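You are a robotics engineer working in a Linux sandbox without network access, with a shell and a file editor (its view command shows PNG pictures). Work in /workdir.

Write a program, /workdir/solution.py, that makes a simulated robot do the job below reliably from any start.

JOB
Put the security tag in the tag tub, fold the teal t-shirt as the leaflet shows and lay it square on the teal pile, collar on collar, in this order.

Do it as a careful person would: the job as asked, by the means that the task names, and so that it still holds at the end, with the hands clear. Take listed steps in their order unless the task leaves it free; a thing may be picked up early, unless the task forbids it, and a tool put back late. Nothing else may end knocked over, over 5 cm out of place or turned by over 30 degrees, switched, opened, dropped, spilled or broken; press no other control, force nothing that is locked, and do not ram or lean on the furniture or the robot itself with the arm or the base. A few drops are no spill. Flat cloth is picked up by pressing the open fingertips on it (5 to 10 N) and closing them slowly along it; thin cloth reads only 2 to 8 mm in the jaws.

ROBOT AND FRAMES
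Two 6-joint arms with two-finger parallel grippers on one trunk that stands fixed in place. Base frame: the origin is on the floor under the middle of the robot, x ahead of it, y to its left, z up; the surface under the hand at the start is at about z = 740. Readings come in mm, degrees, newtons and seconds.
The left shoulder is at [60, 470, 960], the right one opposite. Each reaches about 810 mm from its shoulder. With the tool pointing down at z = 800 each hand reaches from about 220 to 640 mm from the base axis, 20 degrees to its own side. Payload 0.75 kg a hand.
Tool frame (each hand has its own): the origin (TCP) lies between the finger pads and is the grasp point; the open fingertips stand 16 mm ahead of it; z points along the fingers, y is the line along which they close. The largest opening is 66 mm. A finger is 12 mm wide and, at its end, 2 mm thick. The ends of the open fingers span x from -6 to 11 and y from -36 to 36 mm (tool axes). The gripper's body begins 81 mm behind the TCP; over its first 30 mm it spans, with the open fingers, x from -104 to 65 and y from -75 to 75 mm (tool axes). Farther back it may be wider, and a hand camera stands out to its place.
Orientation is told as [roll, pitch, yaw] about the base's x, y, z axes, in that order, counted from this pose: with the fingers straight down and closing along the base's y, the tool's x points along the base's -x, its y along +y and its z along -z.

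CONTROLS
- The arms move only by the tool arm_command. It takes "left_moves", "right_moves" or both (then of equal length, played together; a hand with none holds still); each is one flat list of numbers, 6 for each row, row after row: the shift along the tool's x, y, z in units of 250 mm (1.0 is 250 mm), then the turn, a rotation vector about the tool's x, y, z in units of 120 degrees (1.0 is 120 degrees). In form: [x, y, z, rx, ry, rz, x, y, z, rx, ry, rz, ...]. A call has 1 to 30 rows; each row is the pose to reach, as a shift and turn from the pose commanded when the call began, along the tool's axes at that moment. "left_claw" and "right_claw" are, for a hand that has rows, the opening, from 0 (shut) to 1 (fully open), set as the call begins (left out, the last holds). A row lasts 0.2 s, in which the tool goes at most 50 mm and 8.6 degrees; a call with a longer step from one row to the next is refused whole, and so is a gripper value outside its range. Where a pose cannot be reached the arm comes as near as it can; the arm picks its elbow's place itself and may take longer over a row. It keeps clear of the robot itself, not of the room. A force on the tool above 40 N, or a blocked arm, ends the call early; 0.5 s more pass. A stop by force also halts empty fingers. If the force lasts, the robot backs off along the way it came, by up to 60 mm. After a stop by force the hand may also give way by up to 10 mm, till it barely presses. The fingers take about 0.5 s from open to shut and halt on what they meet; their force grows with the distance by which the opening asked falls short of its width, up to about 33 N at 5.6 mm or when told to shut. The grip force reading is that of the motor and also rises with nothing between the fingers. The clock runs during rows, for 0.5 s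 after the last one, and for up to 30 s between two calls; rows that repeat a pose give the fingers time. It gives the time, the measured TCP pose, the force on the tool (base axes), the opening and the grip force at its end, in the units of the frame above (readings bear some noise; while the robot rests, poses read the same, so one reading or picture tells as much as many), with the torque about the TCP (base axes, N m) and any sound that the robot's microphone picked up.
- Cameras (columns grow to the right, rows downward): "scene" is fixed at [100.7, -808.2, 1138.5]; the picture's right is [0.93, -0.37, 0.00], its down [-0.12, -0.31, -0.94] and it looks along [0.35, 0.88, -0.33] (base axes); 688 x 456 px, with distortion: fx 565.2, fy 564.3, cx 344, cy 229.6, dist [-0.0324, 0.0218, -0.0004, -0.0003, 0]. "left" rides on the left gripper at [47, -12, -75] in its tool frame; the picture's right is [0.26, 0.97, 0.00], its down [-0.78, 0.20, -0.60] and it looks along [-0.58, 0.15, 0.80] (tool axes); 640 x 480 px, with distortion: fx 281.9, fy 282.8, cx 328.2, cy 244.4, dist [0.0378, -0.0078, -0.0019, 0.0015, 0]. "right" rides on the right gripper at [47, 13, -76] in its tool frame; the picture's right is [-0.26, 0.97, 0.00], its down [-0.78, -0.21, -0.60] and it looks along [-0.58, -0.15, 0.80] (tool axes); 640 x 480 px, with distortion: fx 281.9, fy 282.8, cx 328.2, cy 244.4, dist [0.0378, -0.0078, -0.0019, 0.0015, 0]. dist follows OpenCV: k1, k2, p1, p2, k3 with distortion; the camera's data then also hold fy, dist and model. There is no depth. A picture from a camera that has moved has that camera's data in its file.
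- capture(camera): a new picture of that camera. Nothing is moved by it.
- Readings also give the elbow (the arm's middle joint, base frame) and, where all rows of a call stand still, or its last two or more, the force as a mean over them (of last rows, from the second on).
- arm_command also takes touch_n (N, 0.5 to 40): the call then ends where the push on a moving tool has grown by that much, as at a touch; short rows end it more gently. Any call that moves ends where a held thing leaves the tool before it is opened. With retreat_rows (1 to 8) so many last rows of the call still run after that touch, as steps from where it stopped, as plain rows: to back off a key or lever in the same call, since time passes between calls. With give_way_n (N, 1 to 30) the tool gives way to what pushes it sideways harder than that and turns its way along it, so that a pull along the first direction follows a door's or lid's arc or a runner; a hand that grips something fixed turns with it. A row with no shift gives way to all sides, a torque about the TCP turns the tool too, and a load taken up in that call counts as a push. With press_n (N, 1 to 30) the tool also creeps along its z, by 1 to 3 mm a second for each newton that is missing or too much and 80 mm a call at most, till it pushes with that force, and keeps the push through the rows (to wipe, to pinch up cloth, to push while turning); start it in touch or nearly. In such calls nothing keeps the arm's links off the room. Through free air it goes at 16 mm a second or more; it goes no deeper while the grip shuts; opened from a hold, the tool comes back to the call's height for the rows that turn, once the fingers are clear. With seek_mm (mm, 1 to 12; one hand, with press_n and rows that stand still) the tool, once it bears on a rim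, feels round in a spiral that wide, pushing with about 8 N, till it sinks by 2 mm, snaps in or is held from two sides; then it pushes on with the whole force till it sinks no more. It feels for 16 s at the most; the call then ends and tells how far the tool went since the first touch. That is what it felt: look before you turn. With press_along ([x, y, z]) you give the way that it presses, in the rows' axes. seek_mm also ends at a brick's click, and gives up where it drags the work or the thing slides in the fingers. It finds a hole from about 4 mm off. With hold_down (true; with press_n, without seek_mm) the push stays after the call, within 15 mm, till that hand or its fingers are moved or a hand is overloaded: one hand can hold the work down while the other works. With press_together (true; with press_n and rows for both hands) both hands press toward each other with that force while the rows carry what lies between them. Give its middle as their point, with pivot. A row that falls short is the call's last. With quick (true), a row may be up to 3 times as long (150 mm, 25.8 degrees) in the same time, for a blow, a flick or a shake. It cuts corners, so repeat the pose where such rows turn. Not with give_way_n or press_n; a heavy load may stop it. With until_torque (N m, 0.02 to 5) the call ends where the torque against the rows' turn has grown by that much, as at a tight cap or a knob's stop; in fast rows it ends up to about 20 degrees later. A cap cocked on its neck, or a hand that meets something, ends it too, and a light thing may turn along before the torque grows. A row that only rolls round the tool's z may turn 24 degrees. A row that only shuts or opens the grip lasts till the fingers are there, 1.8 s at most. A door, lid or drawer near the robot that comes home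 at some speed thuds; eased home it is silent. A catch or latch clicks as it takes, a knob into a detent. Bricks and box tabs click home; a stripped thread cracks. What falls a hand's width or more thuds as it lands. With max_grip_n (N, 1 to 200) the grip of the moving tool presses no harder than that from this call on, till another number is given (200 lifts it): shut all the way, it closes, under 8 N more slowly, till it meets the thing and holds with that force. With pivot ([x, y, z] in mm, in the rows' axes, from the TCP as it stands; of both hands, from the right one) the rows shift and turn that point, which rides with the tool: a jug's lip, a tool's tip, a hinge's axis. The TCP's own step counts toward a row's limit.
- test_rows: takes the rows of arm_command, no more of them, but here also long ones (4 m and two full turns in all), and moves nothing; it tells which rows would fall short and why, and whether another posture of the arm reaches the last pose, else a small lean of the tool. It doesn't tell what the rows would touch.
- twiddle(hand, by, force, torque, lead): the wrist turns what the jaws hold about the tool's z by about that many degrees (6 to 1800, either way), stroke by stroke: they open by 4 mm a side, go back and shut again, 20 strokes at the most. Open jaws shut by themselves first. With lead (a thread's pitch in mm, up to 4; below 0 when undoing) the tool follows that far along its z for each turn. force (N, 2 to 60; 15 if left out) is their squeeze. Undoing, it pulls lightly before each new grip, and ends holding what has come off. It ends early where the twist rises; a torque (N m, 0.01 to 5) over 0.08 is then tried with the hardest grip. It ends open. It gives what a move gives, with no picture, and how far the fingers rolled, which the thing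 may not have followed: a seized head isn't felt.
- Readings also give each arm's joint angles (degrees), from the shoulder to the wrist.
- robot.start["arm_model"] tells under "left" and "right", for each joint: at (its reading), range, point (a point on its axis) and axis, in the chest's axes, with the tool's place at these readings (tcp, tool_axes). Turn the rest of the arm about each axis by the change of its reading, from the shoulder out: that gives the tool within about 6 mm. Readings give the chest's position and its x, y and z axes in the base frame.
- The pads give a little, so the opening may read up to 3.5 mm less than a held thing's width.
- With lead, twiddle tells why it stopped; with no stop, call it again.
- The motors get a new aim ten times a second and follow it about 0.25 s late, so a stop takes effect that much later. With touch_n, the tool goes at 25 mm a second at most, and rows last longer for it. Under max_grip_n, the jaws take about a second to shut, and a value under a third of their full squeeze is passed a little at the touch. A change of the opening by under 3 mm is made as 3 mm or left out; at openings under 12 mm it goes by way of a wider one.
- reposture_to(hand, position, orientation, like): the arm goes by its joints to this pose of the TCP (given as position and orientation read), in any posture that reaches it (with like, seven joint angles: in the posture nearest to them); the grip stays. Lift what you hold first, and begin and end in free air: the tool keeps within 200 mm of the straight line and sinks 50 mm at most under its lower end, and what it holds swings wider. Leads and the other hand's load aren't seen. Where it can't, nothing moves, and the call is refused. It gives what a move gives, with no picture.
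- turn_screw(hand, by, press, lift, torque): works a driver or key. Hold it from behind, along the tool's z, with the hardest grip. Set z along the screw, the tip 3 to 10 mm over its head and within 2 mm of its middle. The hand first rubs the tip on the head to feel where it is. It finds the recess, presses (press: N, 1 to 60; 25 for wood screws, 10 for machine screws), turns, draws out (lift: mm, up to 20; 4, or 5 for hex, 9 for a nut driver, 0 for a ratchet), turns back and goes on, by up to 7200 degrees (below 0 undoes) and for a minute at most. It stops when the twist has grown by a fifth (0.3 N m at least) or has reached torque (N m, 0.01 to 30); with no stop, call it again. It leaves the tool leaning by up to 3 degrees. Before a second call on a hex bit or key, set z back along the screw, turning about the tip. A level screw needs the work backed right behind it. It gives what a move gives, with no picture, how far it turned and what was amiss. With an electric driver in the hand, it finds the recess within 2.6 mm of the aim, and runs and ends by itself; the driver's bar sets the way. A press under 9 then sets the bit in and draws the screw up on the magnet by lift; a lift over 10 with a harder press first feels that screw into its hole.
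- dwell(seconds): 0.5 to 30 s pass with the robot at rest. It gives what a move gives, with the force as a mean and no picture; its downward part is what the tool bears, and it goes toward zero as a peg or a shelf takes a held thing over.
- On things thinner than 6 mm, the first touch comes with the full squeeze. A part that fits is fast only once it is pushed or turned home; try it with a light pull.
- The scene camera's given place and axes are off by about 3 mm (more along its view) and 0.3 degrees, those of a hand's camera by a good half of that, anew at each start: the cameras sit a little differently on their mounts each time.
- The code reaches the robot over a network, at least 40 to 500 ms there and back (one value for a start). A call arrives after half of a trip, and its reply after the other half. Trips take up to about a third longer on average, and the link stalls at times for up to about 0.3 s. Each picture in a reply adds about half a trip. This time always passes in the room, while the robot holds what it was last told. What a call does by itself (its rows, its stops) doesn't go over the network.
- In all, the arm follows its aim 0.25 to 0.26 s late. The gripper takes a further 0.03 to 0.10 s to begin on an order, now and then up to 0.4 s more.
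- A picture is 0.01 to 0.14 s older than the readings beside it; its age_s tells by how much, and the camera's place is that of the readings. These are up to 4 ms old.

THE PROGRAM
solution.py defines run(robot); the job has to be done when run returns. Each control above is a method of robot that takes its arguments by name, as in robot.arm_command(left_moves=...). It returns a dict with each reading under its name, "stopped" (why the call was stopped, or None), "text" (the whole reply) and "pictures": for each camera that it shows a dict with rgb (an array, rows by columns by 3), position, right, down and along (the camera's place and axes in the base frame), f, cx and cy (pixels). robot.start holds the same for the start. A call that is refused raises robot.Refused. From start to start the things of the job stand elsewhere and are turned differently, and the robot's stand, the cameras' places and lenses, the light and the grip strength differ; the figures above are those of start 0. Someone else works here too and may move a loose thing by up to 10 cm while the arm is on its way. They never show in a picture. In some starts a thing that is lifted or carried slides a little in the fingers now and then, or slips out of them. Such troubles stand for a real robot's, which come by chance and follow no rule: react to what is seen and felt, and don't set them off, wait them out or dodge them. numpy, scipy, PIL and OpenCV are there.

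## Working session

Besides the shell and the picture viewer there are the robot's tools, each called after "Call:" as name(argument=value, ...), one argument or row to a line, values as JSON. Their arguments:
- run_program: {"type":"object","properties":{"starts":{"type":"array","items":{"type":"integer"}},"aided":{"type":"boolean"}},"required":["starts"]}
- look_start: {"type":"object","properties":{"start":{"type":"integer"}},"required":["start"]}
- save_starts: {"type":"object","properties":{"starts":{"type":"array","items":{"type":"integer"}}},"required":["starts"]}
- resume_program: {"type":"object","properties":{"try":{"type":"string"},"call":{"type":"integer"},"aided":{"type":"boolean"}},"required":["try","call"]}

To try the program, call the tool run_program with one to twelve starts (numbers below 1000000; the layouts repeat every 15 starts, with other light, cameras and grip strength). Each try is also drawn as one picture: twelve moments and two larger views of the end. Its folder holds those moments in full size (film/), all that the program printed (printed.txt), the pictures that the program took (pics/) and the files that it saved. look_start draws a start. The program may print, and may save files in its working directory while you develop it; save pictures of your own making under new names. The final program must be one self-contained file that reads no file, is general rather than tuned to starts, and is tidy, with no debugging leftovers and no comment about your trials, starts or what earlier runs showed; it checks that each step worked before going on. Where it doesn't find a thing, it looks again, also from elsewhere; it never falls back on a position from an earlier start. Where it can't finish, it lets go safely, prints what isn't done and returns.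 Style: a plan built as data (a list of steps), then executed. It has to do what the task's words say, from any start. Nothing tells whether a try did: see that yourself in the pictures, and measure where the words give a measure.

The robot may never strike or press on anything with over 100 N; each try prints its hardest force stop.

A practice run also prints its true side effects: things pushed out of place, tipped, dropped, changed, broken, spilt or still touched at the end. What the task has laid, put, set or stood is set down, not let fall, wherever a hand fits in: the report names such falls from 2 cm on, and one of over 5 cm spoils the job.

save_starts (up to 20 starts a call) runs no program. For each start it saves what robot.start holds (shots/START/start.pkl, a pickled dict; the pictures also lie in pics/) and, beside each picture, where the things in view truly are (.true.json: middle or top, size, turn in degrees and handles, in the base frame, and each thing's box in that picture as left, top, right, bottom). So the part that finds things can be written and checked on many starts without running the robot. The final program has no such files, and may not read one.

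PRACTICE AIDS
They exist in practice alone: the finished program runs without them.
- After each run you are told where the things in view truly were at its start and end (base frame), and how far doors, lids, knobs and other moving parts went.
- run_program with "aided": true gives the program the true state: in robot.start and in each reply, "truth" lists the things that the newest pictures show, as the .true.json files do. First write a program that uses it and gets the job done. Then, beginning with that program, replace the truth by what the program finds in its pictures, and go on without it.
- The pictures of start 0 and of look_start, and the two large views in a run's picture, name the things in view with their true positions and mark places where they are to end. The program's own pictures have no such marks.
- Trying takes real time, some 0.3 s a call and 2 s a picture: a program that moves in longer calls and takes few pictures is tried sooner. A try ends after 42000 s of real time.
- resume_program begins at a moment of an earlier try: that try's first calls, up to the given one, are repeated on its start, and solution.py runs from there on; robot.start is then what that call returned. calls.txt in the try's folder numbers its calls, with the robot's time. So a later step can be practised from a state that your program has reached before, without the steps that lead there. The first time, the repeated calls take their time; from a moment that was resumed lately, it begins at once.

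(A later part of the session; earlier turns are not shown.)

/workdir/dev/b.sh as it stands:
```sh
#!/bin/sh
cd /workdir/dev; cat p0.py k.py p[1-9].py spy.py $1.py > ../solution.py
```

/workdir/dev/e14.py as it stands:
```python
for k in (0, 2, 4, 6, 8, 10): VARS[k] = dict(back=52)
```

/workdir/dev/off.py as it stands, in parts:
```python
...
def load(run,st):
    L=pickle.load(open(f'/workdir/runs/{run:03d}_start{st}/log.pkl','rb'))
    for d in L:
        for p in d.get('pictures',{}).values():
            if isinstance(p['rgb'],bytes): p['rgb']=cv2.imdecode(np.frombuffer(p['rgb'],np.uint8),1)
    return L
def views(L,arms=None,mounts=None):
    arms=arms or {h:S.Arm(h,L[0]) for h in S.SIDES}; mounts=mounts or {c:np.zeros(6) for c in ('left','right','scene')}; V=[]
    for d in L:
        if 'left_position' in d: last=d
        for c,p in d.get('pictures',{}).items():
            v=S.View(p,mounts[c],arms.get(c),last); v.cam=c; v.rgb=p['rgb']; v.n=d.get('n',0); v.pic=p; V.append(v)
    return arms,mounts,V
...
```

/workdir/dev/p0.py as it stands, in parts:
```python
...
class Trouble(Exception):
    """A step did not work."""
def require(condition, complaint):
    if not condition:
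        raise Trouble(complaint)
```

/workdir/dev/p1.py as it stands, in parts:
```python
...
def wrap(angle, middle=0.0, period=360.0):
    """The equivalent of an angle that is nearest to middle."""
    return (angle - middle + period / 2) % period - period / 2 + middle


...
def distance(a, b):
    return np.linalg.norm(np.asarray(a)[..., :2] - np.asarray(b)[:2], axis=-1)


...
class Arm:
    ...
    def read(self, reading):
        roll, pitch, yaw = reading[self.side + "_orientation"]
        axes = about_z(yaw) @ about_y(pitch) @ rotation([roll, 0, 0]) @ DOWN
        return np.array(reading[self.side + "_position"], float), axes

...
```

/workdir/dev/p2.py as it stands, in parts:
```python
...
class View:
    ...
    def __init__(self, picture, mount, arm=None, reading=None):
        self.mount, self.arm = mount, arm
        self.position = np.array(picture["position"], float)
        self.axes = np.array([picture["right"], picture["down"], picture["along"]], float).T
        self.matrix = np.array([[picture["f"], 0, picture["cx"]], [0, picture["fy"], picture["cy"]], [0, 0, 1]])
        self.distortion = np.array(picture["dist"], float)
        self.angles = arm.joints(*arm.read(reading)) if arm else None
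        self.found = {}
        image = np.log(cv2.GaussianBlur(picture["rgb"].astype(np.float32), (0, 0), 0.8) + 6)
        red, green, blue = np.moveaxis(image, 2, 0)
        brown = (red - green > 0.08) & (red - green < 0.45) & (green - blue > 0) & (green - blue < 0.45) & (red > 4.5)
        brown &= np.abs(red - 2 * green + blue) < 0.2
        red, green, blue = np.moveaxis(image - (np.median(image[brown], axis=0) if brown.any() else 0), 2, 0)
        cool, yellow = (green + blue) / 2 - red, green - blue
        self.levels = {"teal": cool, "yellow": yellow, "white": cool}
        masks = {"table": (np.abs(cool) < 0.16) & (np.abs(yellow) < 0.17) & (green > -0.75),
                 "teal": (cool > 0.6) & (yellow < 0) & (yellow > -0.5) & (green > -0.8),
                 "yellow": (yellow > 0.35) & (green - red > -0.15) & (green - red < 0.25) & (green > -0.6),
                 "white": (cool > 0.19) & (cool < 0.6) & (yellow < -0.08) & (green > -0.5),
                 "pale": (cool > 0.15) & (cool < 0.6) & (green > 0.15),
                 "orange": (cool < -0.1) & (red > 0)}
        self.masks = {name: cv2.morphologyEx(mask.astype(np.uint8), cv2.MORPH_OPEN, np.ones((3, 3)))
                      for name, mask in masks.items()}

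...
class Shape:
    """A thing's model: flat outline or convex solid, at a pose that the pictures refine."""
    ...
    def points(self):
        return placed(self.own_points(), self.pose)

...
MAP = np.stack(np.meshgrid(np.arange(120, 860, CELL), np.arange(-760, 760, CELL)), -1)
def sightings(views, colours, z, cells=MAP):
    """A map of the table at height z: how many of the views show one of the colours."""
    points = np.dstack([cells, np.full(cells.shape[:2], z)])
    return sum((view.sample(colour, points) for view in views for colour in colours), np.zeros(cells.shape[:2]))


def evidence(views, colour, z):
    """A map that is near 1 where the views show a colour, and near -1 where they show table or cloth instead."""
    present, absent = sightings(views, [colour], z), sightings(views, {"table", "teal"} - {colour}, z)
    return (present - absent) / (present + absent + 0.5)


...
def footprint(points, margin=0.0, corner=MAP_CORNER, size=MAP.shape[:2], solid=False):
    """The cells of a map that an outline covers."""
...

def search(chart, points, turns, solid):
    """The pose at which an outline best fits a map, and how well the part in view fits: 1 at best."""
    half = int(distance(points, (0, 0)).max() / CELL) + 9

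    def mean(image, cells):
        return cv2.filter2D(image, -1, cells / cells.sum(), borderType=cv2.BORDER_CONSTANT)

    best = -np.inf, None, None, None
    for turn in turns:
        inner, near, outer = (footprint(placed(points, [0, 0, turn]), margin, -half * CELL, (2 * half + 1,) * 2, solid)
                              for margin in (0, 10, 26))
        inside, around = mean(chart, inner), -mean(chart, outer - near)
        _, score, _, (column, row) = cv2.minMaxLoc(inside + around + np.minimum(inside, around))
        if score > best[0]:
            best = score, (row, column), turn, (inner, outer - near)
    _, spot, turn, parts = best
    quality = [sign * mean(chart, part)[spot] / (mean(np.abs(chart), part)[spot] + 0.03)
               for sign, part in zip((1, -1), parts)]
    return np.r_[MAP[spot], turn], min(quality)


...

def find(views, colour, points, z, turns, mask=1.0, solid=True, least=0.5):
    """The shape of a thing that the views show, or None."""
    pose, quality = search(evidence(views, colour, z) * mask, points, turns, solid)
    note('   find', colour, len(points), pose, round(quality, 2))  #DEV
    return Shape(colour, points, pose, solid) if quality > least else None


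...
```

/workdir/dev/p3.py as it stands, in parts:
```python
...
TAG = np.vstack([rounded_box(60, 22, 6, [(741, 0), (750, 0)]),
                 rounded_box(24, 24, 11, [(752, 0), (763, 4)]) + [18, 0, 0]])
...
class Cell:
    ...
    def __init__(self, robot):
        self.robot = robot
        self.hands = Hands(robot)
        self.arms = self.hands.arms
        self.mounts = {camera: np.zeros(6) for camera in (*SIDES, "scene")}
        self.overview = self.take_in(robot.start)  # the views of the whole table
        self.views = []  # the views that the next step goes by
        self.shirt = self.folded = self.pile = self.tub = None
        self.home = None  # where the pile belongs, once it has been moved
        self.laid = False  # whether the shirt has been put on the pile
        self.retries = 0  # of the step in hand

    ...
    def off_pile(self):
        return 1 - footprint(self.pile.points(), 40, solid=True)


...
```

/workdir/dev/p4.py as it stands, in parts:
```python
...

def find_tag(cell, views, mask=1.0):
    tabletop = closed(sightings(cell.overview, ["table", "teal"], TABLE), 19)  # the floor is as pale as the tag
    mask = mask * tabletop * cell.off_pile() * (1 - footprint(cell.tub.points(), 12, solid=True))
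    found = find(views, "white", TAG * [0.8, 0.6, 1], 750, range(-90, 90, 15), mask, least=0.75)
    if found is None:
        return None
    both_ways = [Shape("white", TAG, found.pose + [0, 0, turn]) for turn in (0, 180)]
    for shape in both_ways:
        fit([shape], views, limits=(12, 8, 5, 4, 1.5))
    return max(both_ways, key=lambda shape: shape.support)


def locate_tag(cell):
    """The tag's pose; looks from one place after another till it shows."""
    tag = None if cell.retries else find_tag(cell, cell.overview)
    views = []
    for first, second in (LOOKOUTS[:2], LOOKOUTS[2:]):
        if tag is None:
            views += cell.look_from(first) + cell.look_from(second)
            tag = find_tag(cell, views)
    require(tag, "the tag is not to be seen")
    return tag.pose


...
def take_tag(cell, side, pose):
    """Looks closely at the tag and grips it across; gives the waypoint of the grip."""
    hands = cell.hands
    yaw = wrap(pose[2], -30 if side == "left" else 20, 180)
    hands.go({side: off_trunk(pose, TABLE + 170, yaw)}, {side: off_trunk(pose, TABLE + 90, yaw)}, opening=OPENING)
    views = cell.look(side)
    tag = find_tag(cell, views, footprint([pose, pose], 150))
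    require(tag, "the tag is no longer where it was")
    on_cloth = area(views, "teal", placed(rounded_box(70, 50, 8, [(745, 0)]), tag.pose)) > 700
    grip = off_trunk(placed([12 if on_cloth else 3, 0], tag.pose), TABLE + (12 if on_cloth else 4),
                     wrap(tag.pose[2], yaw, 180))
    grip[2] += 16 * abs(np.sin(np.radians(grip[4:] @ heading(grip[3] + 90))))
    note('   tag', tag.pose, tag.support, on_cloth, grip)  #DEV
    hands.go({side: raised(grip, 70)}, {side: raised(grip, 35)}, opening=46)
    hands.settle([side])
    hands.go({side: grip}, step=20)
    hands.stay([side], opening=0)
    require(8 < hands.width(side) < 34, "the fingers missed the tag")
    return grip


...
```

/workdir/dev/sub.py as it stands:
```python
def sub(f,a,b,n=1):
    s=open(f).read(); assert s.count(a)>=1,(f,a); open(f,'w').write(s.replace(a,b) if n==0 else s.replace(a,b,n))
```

View /workdir/dev/z.png

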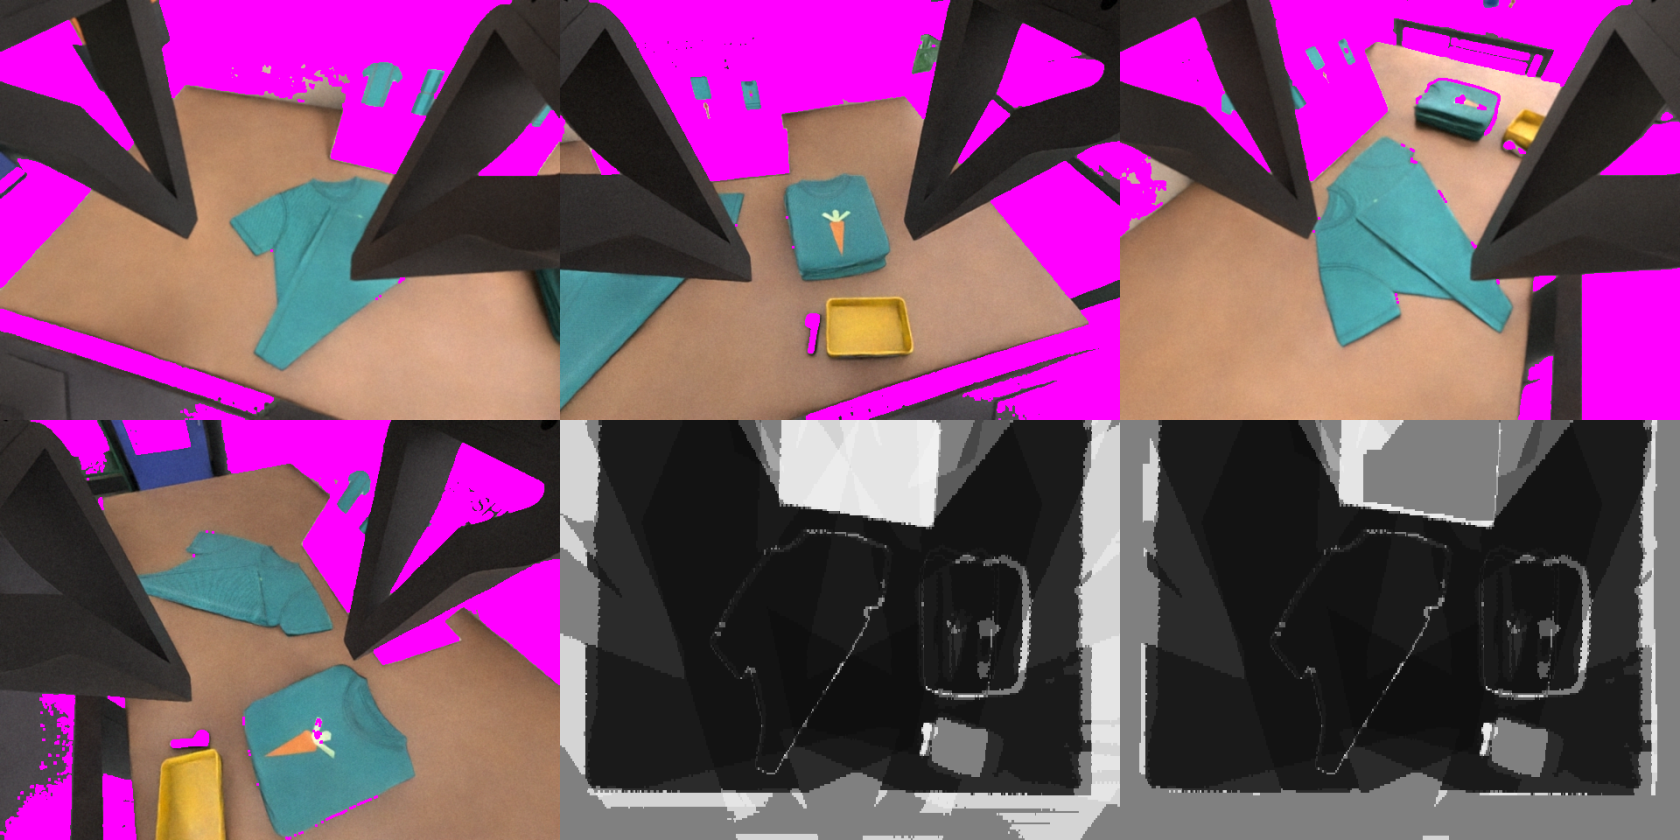

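```bash
cd /workdir/dev; grep -l find_tag t2*.py; grep -n "held thing" -B2 -A6 ../runs/036_start36/notes.txt | cut -c1-150 | head -24; PYTHONPATH=. python3 - <<'E'
from sub import sub
sub('p2.py','''    """A map that is near 1 where the views show a colour, and near -1 where they show table or cloth instead."""
    present, absent = sightings(views, [colour], z), sightings(views, {"table", "teal"} - {colour}, z)''',
'''    """A map that is near 1 where the views show a colour, and near -1 where they show something else."""
    present, absent = sightings(views, [colour], z), sightings(views, {"table", "teal", "yellow"} - {colour}, z)''')
sub('p2.py','''        self.masks = {name''','''        masks["white"] &= cv2.dilate(masks["teal"].astype(np.uint8), np.ones((5, 5))) == 0  # blurred edges of cloth
        self.masks = {name''')
sub('p2.py','''def search(chart, points, turns, solid):
    """The pose at which''','''def search(chart, points, turns, solid, where):
    """The pose at which''')
sub('p2.py','''cv2.minMaxLoc(inside + around + np.minimum(inside, around))''','''cv2.minMaxLoc(where * (inside + around + np.minimum(inside, around)))''')
sub('p2.py','''def find(views, colour, points, z, turns, mask=1.0, solid=True, least=0.5):
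    """The shape of a thing that the views show, or None."""
    pose, quality = search(evidence(views, colour, z) * mask, points, turns, solid)''','''def find(views, colour, points, z, turns, mask=1.0, where=1.0, solid=True, least=0.5):
    """The shape of a thing that the views show, or None. Maps tell what counts (mask) and where its middle may be."""
    pose, quality = search(evidence(views, colour, z) * mask, points, turns, solid, where)''')
sub('p4.py','''def find_tag(cell, views, mask=1.0):''','''def find_tag(cell, views, where=1.0):''')
sub('p4.py','''    mask = mask * tabletop * cell.off_pile() * (1 - footprint(cell.tub.points(), 12, solid=True))
    found = find(views, "white", TAG * [0.8, 0.6, 1], 750, range(-90, 90, 15), mask, least=0.75)''',
'''    where = where * tabletop * (1 - footprint(cell.pile.points(), solid=True))
    for spot in cell.bare_spots:
        where = where * (distance(MAP, spot) > 30)
    found = find(views, "white", TAG * [0.8, 0.6, 1], 750, range(-90, 90, 15), where=where, least=0.7)''')
sub('p4.py','''    require(tag, "the tag is no longer where it was")
''','''    if tag is None:
        cell.bare_spots.append(pose)
        raise Trouble("the tag is no longer where it was")
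''')
sub('p3.py','''        self.home = None''','''        self.bare_spots = []  # where the tag was sought in vain
        self.home = None''')
E
echo > e14.py; ./b.sh e14; cat > t31.py <<'E'
from off import *
import re
class C: bare_spots=[]
for a in sys.argv[1:]:
    run,st=map(int,a.split(':')); L=load(run,st); N=open(f'/workdir/runs/{run:03d}_start{st}/notes.txt').read().split('STEP draw the shirt')[0]
    last=max(int(x) for x in re.findall(r'(\d+) capture',N)); arms,mounts,V=views(L[:last+1])
    for d in L[::-1]:
        for h in S.SIDES:
            if h+'_dbg' in d and not arms[h].offsets.any(): arms[h].offsets[:]=d[h+'_dbg']['offsets']
    P=[np.array(x.split(),float) for x in re.findall(r'\[(.*?)\]',re.findall(r'   things.*',N)[0])]
    c=C(); c.overview=V[:7]; c.pile=S.Shape('teal',S.PILE,P[1]); c.tub=S.Shape('yellow',S.TUB,P[2]); out=[]
    blocks=N.split('   find white')
    for i,b in enumerate(blocks[:-1]):
        ns=[int(x) for x in re.findall(r'(\d+) capture',b)]; tail=b.strip().splitlines()[-2:]
        far=i==0 or all('capture' in l for l in tail); vs=V[:7] if i==0 else [v for v in V if v.n in (ns[-4:] if far else ns[-1:])]
        T=[t for d in L[:vs[-1].n+1] for t in d.get('truth',[]) if t['name']=='security tag'][-1]
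        if not far and S.distance(T['centre'],vs[0].position)>200: continue
        q=[]; S.note=lambda *a:q.append(a[-1]); t=S.find_tag(c,vs,1.0 if far else S.footprint([T['centre']]*2,150))
        out.append(('F' if far else 'c')+f" {q[-1]} "+(str(np.r_[t.pose[:2]-T['centre'][:2],S.wrap(t.pose[2]-T['yaw']-180)].round().astype(int)) if t else 'NONE'))
    print(a,' | '.join(out),flush=True)
E
python3 t31.py $(ls ../runs | grep -E "^(029|036)_" | sed 's/_start/:/; s/^0//')
```

```text
t24.py
t26.py
39- 23 t=32.6 w=40 r n=2 at=[328.  -48.1 747.5  -0.2   0.   -0.2] miss=[-2.1  0.3 -3.6] F=[-0.6 -0.8  3. ] g=46.0 gf=0.0 
40- 24 t=33.6 w=41 r n=1 at=[328.6 -47.  747.6  -0.2   0.2   0.2] miss=[-2.6 -0.7 -3.6] F=[-0.2 -2.4  4.1] g=18.9 gf=29.9 
41: 25 t=36.4 w=43 r n=9 at=[ 282.7 -309.5  797.7   30.2    0.1    0.7] miss=[  0.1 -11.7  -1.6] F=[-1.3  0.8  0.2] g=0.0 gf=23.5 stopped in row 9 (ri
42:TROUBLE put the security tag in the tub a move ended early: stopped in row 9 (right hand): the held thing left the tool; the commanded pose is now 
43- 26 t=38.2 w=45 l n=6 at=[ 399.   326.1 1097.1  -79.9   -2.2   -1.2] miss=[0.5 2.7 4.9] F=[-7.8  2.7 -4.4] g=28.1 gf=0.1 
44- 26 t=38.2 w=45 r n=6 at=[ 284.5 -307.5  927.5   30.     0.1    0.8] miss=[-1.8 -2.1  2.5] F=[ 1.5 -0.5 -5.5] g=0.0 gf=23.5 
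45- 27 t=39.8 w=46 r n=5 at=[ 253.2 -317.3  956.8    0.1  -15.3    0.1] miss=[-0.6 -4.1  3.2] F=[-7.6 -3.4 -2.9] g=65.7 gf=0.0 
46- 28 capture {'camera': 'right'}
47-   find yellow 24 [ 284. -324.   80.] 0.94
48-   tub [ 282.7 -320.9   76.1] 91
29:15 F 0.96 [-2 -6  3] | c 0.96 [   2   -4 -179] | c 0.96 [  0  -1 179]
29:16 F 0.97 [   3    0 -178] | c 0.96 [3 3 2] | c 0.93 [  1   0 179]
29:17 F 0.94 [  1  -4 179] | c 0.89 [  3  -3 178] | c 0.96 [   0   -4 -179]
29:18 F 0.97 [  0   1 178] | c 0.96 [ -1   4 178] | c 0.93 [   0    0 -180]
29:19 F 0.96 [ -3  -2 177] | c 0.96 [ -2  -2 179] | c 0.96 [   1    2 -179]
29:20 F 0.96 [-9 -2  0] | c 0.89 [  -6   -2 -178] | c 0.92 [ -5  -1 179]
29:21 F 0.82 [ 2 -3 -2] | c 0.91 [ 1 -4 -1] | c 0.96 [  2  -1 180]
29:22 F 0.96 [ -4   4 179] | c 0.92 [  -2    6 -179] | c 0.96 [ -5   5 179]
29:23 F 0.95 [  -2   -3 -179] | c 0.96 [  0  -3 179] | c 0.96 [   1    1 -180]
29:24 F 0.96 [   2   -6 -177] | c 0.96 [  1  -4 180] | c 0.96 [  -1   -3 -179]
29:25 F 0.95 [ -1   0 179] | c 0.89 [  0   0 178] | F 0.96 [ -1   0 178] | c 0.96 [  0   0 178] | c 0.96 [   1   -1 -180]
29:27 F 0.94 [   0    2 -178] | c 0.96 [ -2   0 179] | c 0.95 [  -2    0 -179]
36:30 F 0.96 [  0   0 180] | c 0.92 [  -2    0 -180] | c 0.92 [ -2   1 179]
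36:31 F 0.97 [   1    2 -180] | c 0.96 [   4    2 -178] | c 0.86 [  3   3 179]
36:32 F 0.95 [ -1  -1 178] | c 0.92 [  1  -3 178] | c 0.96 [ -1   1 179]
36:36 F 0.9 [   2    2 -178] | c 0.86 [ 3 -3 -1] | c 0.96 [   3    0 -179] | F 0.9 [   1   -2 -165] | F 0.76 [   0   -2 -165] | F 0.84 [   1   -2 -166] | F 0.7 NONE | F 0.93 [   0    0 -174] | F 0.8 [   1   -3 -166] | F 0.65 NONE
36:37 F 0.97 [ -4   1 178] | c 0.96 [  -2    4 -178] | c 0.96 [ -4   0 179]
36:38 F 0.97 [ 3 -2 -4] | c 0.96 [  2  -5 178] | c 0.96 [  2   2 180]
36:39 F 0.96 [   0   -1 -179] | c 0.96 [  0  -1 180] | c 0.96 [ -2  -1 179]
36:40 F 0.97 [  0  -4 180] | c 0.96 [  2  -3 178] | c 0.92 [ -1  -2 179]
36:41 F 0.95 [ 12   2 177] | c 0.96 [  5   1 179] | c 0.89 [  1   2 179]
36:42 F 0.97 [  3   3 180] | c 0.96 [  2   3 179] | c 0.92 [  3   0 180]
36:44 F 0.96 [ -4   1 180] | c 0.96 [  0   0 179] | c 0.96 [ -1   4 180]
36:49 F 0.96 [ -4  -1 178] | c 0.96 [  0  -2 179] | c 0.89 [  -2   -1 -179]
```

```bash
cd /workdir/dev && wc -l p?.py k.py spy.py b.sh && cat b.sh && cat p0.py k.py p1.py
```

```text
   18 p0.py
  245 p1.py
  289 p2.py
   86 p3.py
  113 p4.py
   83 p5.py
  200 p6.py
  223 p7.py
   75 p8.py
    2 k.py
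   52 spy.py
    2 b.sh
 1388 total
#!/bin/sh
cd /workdir/dev; cat p0.py k.py p[1-9].py spy.py $1.py > ../solution.py
"""Puts the security tag in its tub, folds the teal t-shirt and lays it on the teal pile."""
from collections import namedtuple

import cv2
import numpy as np
from scipy.linalg import block_diag

SIDES = ("left", "right")
TABLE = 740.0


class Trouble(Exception):
    """A step did not work."""


def require(condition, complaint):
    if not condition:
        raise Trouble(complaint)
KNOBS = {}
def K(name, default): return KNOBS.get(name, default)


# ---------------------------------------------------------------- geometry

def rotation(vector):
    """Matrix of a rotation vector given in degrees."""
    return cv2.Rodrigues(np.radians(np.asarray(vector, float)))[0]


def rotation_vector(matrix):
    return np.degrees(cv2.Rodrigues(matrix)[0].ravel())


def about_y(angle):
    return rotation([0, angle, 0])


def about_z(angle):
    return rotation([0, 0, angle])


def heading(angle):
    return np.array([np.cos(np.radians(angle)), np.sin(np.radians(angle))])


def bearing(vector):
    return np.degrees(np.arctan2(vector[1], vector[0]))


def wrap(angle, middle=0.0, period=360.0):
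    """The equivalent of an angle that is nearest to middle."""
    return (angle - middle + period / 2) % period - period / 2 + middle


def placed(points, pose):
    """Points of a thing's own frame, with the thing at pose (x, y, turn)."""
    points = np.array(points, float)
    points[..., :2] = points[..., :2] @ about_z(pose[2])[:2, :2].T + pose[:2]
    return points


def within(points, pose):
    """Points of the table, in the frame of a thing at pose."""
    return (np.asarray(points)[..., :2] - pose[:2]) @ about_z(pose[2])[:2, :2]


def distance(a, b):
    return np.linalg.norm(np.asarray(a)[..., :2] - np.asarray(b)[:2], axis=-1)


# ---------------------------------------------------------------- arms

DOWN = np.diag([-1.0, 1.0, -1.0])
UPPER_ARM, FOREARM, HAND, FINGERTIP, OPENING = 305.9, 300.0, 200.0, 16.0, 66.0
JOINT_FRICTION = np.array([0.2, 0.5, 0.5, 0.1, 0.15, 0.27])  # degrees that each joint trails by


def way(xy, z, yaw, lean=(0.0, 0.0)):
    """A waypoint: fingertips, yaw, and the degrees that the fingers lean toward x and y."""
    return np.array([xy[0], xy[1], z, yaw, lean[0], lean[1]], float)


def raised(point, by):
    return point + [0, 0, by, 0, 0, 0]


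def above(stop, by):
    return {side: raised(point, by) for side, point in stop.items()}


class Arm:
    """Kinematics of one arm, and what has been learnt about its errors."""

    def __init__(self, side, reading):
        self.side = side
        self.shoulder = np.array([60.0, 470.0 if side == "left" else -470.0, 960.0])
        self.offsets = np.zeros(6)  # true joint angles less those read
        self.play = np.zeros(6)  # from -1 to 1: the way that each joint last moved
        self.trim = np.zeros(6)  # shift and turn added to every command
        self.command = self.read(reading)
        self.aim = self.waypoint(reading)
        self.angles = self.joints(*self.command)

    def read(self, reading):
        roll, pitch, yaw = reading[self.side + "_orientation"]
        axes = about_z(yaw) @ about_y(pitch) @ rotation([roll, 0, 0]) @ DOWN
        return np.array(reading[self.side + "_position"], float), axes

    def joints(self, position, axes):
        wrist = position - HAND * axes[:, 2] - self.shoulder
        span = np.linalg.norm(wrist)
        slope = np.arctan2(np.hypot(*wrist[:2]), wrist[2])
        corner = [np.arccos(min(1.0, (a * a + span * span - b * b) / (2 * a * span)))
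                  for a, b in ((UPPER_ARM, FOREARM), (FOREARM, UPPER_ARM))]
        upper, fore = np.degrees([slope - corner[0], slope + corner[1]])
        m = (about_z(bearing(wrist)) @ about_y(fore)).T @ axes
        return np.array([bearing(wrist), upper, fore - upper, bearing(m[:2, 2]),
                         np.degrees(np.arccos(np.clip(m[2, 2], -1, 1))), bearing([-m[2, 0], m[2, 1]])])

    def pose(self, q):
        upper = about_z(q[0]) @ about_y(q[1])
        fore = upper @ about_y(q[2])
        axes = fore @ about_z(q[3]) @ about_y(q[4]) @ about_z(q[5])
        return self.shoulder + UPPER_ARM * upper[:, 2] + FOREARM * fore[:, 2] + HAND * axes[:, 2], axes

    def waypoint(self, reading):
        """Where the fingertips truly are."""
        position, axes = self.pose(self.joints(*self.read(reading)) + self.offsets)
        fingers = axes[:, 2]
        lean = heading(bearing(fingers)) * np.degrees(np.arccos(np.clip(-fingers[2], -1, 1)))
        upright = rotation([-lean[1], lean[0], 0]) @ axes
        tip = position + FINGERTIP * fingers
        yaw = wrap(bearing(-upright[:2, 0]), bearing(tip - self.shoulder))
        return way(tip, tip[2], yaw, lean)

    def angles_at(self, point):
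        """Joint readings that put the fingertips at a waypoint."""
        axes = rotation([point[5], -point[4], 0]) @ about_z(point[3]) @ DOWN
        return self.joints(point[:3] - FINGERTIP * axes[:, 2], axes) - self.offsets

    def offsets_prior(self):
        """Inverse covariance of the offsets: they turn the hand by degrees, yet shift it by little."""
        q = self.angles_at(way((400, self.shoulder[1] / 2), TABLE + 40, 0))
        shifts = np.array([self.pose(q + change)[0] - self.pose(q)[0] for change in np.eye(6)])
        return np.diag(np.array([1.0, 0.7, 0.7, 2.5, 2.0, 2.5]) ** -2) + shifts @ shifts.T / 2.5 ** 2

    def reaches(self, point):
        q = self.angles_at(point)
        return q[1] < 78 and q[2] > 24 and q[4] < 122

    def within_reach(self, point, direction=None):
        """The waypoint with the least lean added, outward if not told, that the arm needs."""
        if self.reaches(point):
            return point
        if direction is None:
            direction = bearing(point[:3] - self.shoulder)
        lean = np.r_[0, 0, 0, 0, heading(direction)]
        enough = next((t for t in range(6, 61, 6) if self.reaches(point + t * lean)), None)
        if enough is None:
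            raise Trouble(f"the {self.side} hand cannot reach {point[:3].round()}")
        for step in (3.0, 1.5, 0.75, 0.4):
            if self.reaches(point + (enough - step) * lean):
                enough -= step
        return point + enough * lean

    def leaning(self, point, direction, wanted):
        """The waypoint leaning toward a bearing by as much of wanted as keeps the wrist from straightening."""
        step = np.r_[0, 0, 0, 0, heading(direction)]
        for _ in range(int(wanted)):
            q = self.angles_at(point + step)
            if q[4] < 22 or abs(q[3]) > 80 or abs(q[5]) > 165:
                break
            point = point + step
        return point

    def lead(self, point):
        """The pose to command next so that the arm, for all its friction, gets to a waypoint."""
        q = self.angles_at(self.within_reach(point))
        self.play = np.clip(self.play + (q - self.angles) / 0.15, -1, 1)
        self.angles, self.aim = q, point
        position, axes = self.pose(q + JOINT_FRICTION * self.play)
        return position + self.trim[:3], rotation(self.trim[3:]) @ axes

    def rows(self, poses):
        """The poses as rows of one call."""
        position, axes = self.command
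        return [float(value) for p, a in poses
                for value in np.r_[axes.T @ (p - position) / 250, rotation_vector(axes.T @ a) / 120]]

    def miss(self, reading):
        """Shift and turn from where the hand rests to where it should."""
        (position, axes), (wanted, wanted_axes) = self.read(reading), self.pose(self.angles)
        return np.r_[wanted - position, rotation_vector(wanted_axes @ axes.T)]

    def resume(self, reading):
        """Takes the place where a call left the hand as the one that was commanded."""
        self.angles = self.joints(*self.read(reading))
        self.command = self.lead(self.waypoint(reading))


class Hands:
    """Moves both arms through waypoints."""

    def __init__(self, robot):
        self.robot = robot
        self.reading = dict(robot.start)
        self.arms = {side: Arm(side, robot.start) for side in SIDES}

    def aim(self, side):
        return self.arms[side].aim.copy()

    def width(self, side):
        return self.reading[side + "_grip_width"]

    def upward_force(self, side):
        return self.reading[side + "_ft_force"][2]

    def send(self, paths, opening=None, **options):
        for side, poses in paths.items():
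            options[side + "_moves"] = self.arms[side].rows(poses)
            if opening is not None:
                options[side + "_claw"] = (opening[side] if isinstance(opening, dict) else opening) / OPENING
        reply = self.robot.arm_command(**options)
        self.reading.update(reply)
        for side, poses in paths.items():
            self.arms[side].command = poses[-1]
        cut_short = reply["stopped"] or ("out of reach" in reply["text"] and "a pose is out of reach")
        if cut_short:
            for side in paths:
                self.arms[side].resume(reply)
            raise Trouble(f"a move ended early: {cut_short}")

    def follow(self, routes, step=42.0, eased=False, **options):
        """Plays routes of equally many waypoints together, in rows of at most step mm.

        Eased, the hands take a second to start and to stop, so that hanging cloth does not swing.
        """
        legs = np.array([[self.arms[side].aim, *points] for side, points in routes.items()])
        change = np.diff(legs, axis=1)
        cuts = np.maximum(np.linalg.norm(change[..., :3], axis=2) / (2 if eased else 5),
                          np.linalg.norm(change[..., 3:], axis=2)).max(axis=0)
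        fine = [legs[:, leg] + share * change[:, leg]
                for leg, count in enumerate(cuts) for share in np.linspace(0, 1, int(count) + 2)[1:]]
        poses = [[self.arms[side].lead(point) for side, point in zip(routes, points)] for points in fine]
        rows = [[self.arms[side].command for side in routes]]
        for done, (now, after) in enumerate(zip(poses, poses[1:])):
            limit = min(step, np.sqrt(0.8 * step * min(done, len(poses) - done))) if eased else step
            if any(np.linalg.norm(p - q) > limit or np.linalg.norm(rotation_vector(a.T @ b)) > 8
                   for (p, a), (q, b) in zip(rows[-1], after)):
                rows.append(now)
        rows.append(poses[-1])
        for first in range(1, len(rows), 30):
            self.send(dict(zip(routes, zip(*rows[first:first + 30]))), **options)

    def go(self, *stops, **options):
        """Moves through stops, each of which gives a waypoint for the same hands."""
        self.follow({side: [stop[side] for stop in stops] for side in stops[0]}, **options)

    def stay(self, sides, rows=1, **options):
        self.send({side: [self.arms[side].command] * rows for side in sides}, **options)

    def settle(self, sides):
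        """In free air: adds what the hands miss their aims by to the commands that follow."""
        for side in sides:
            self.arms[side].trim += self.arms[side].miss(self.reading)
```

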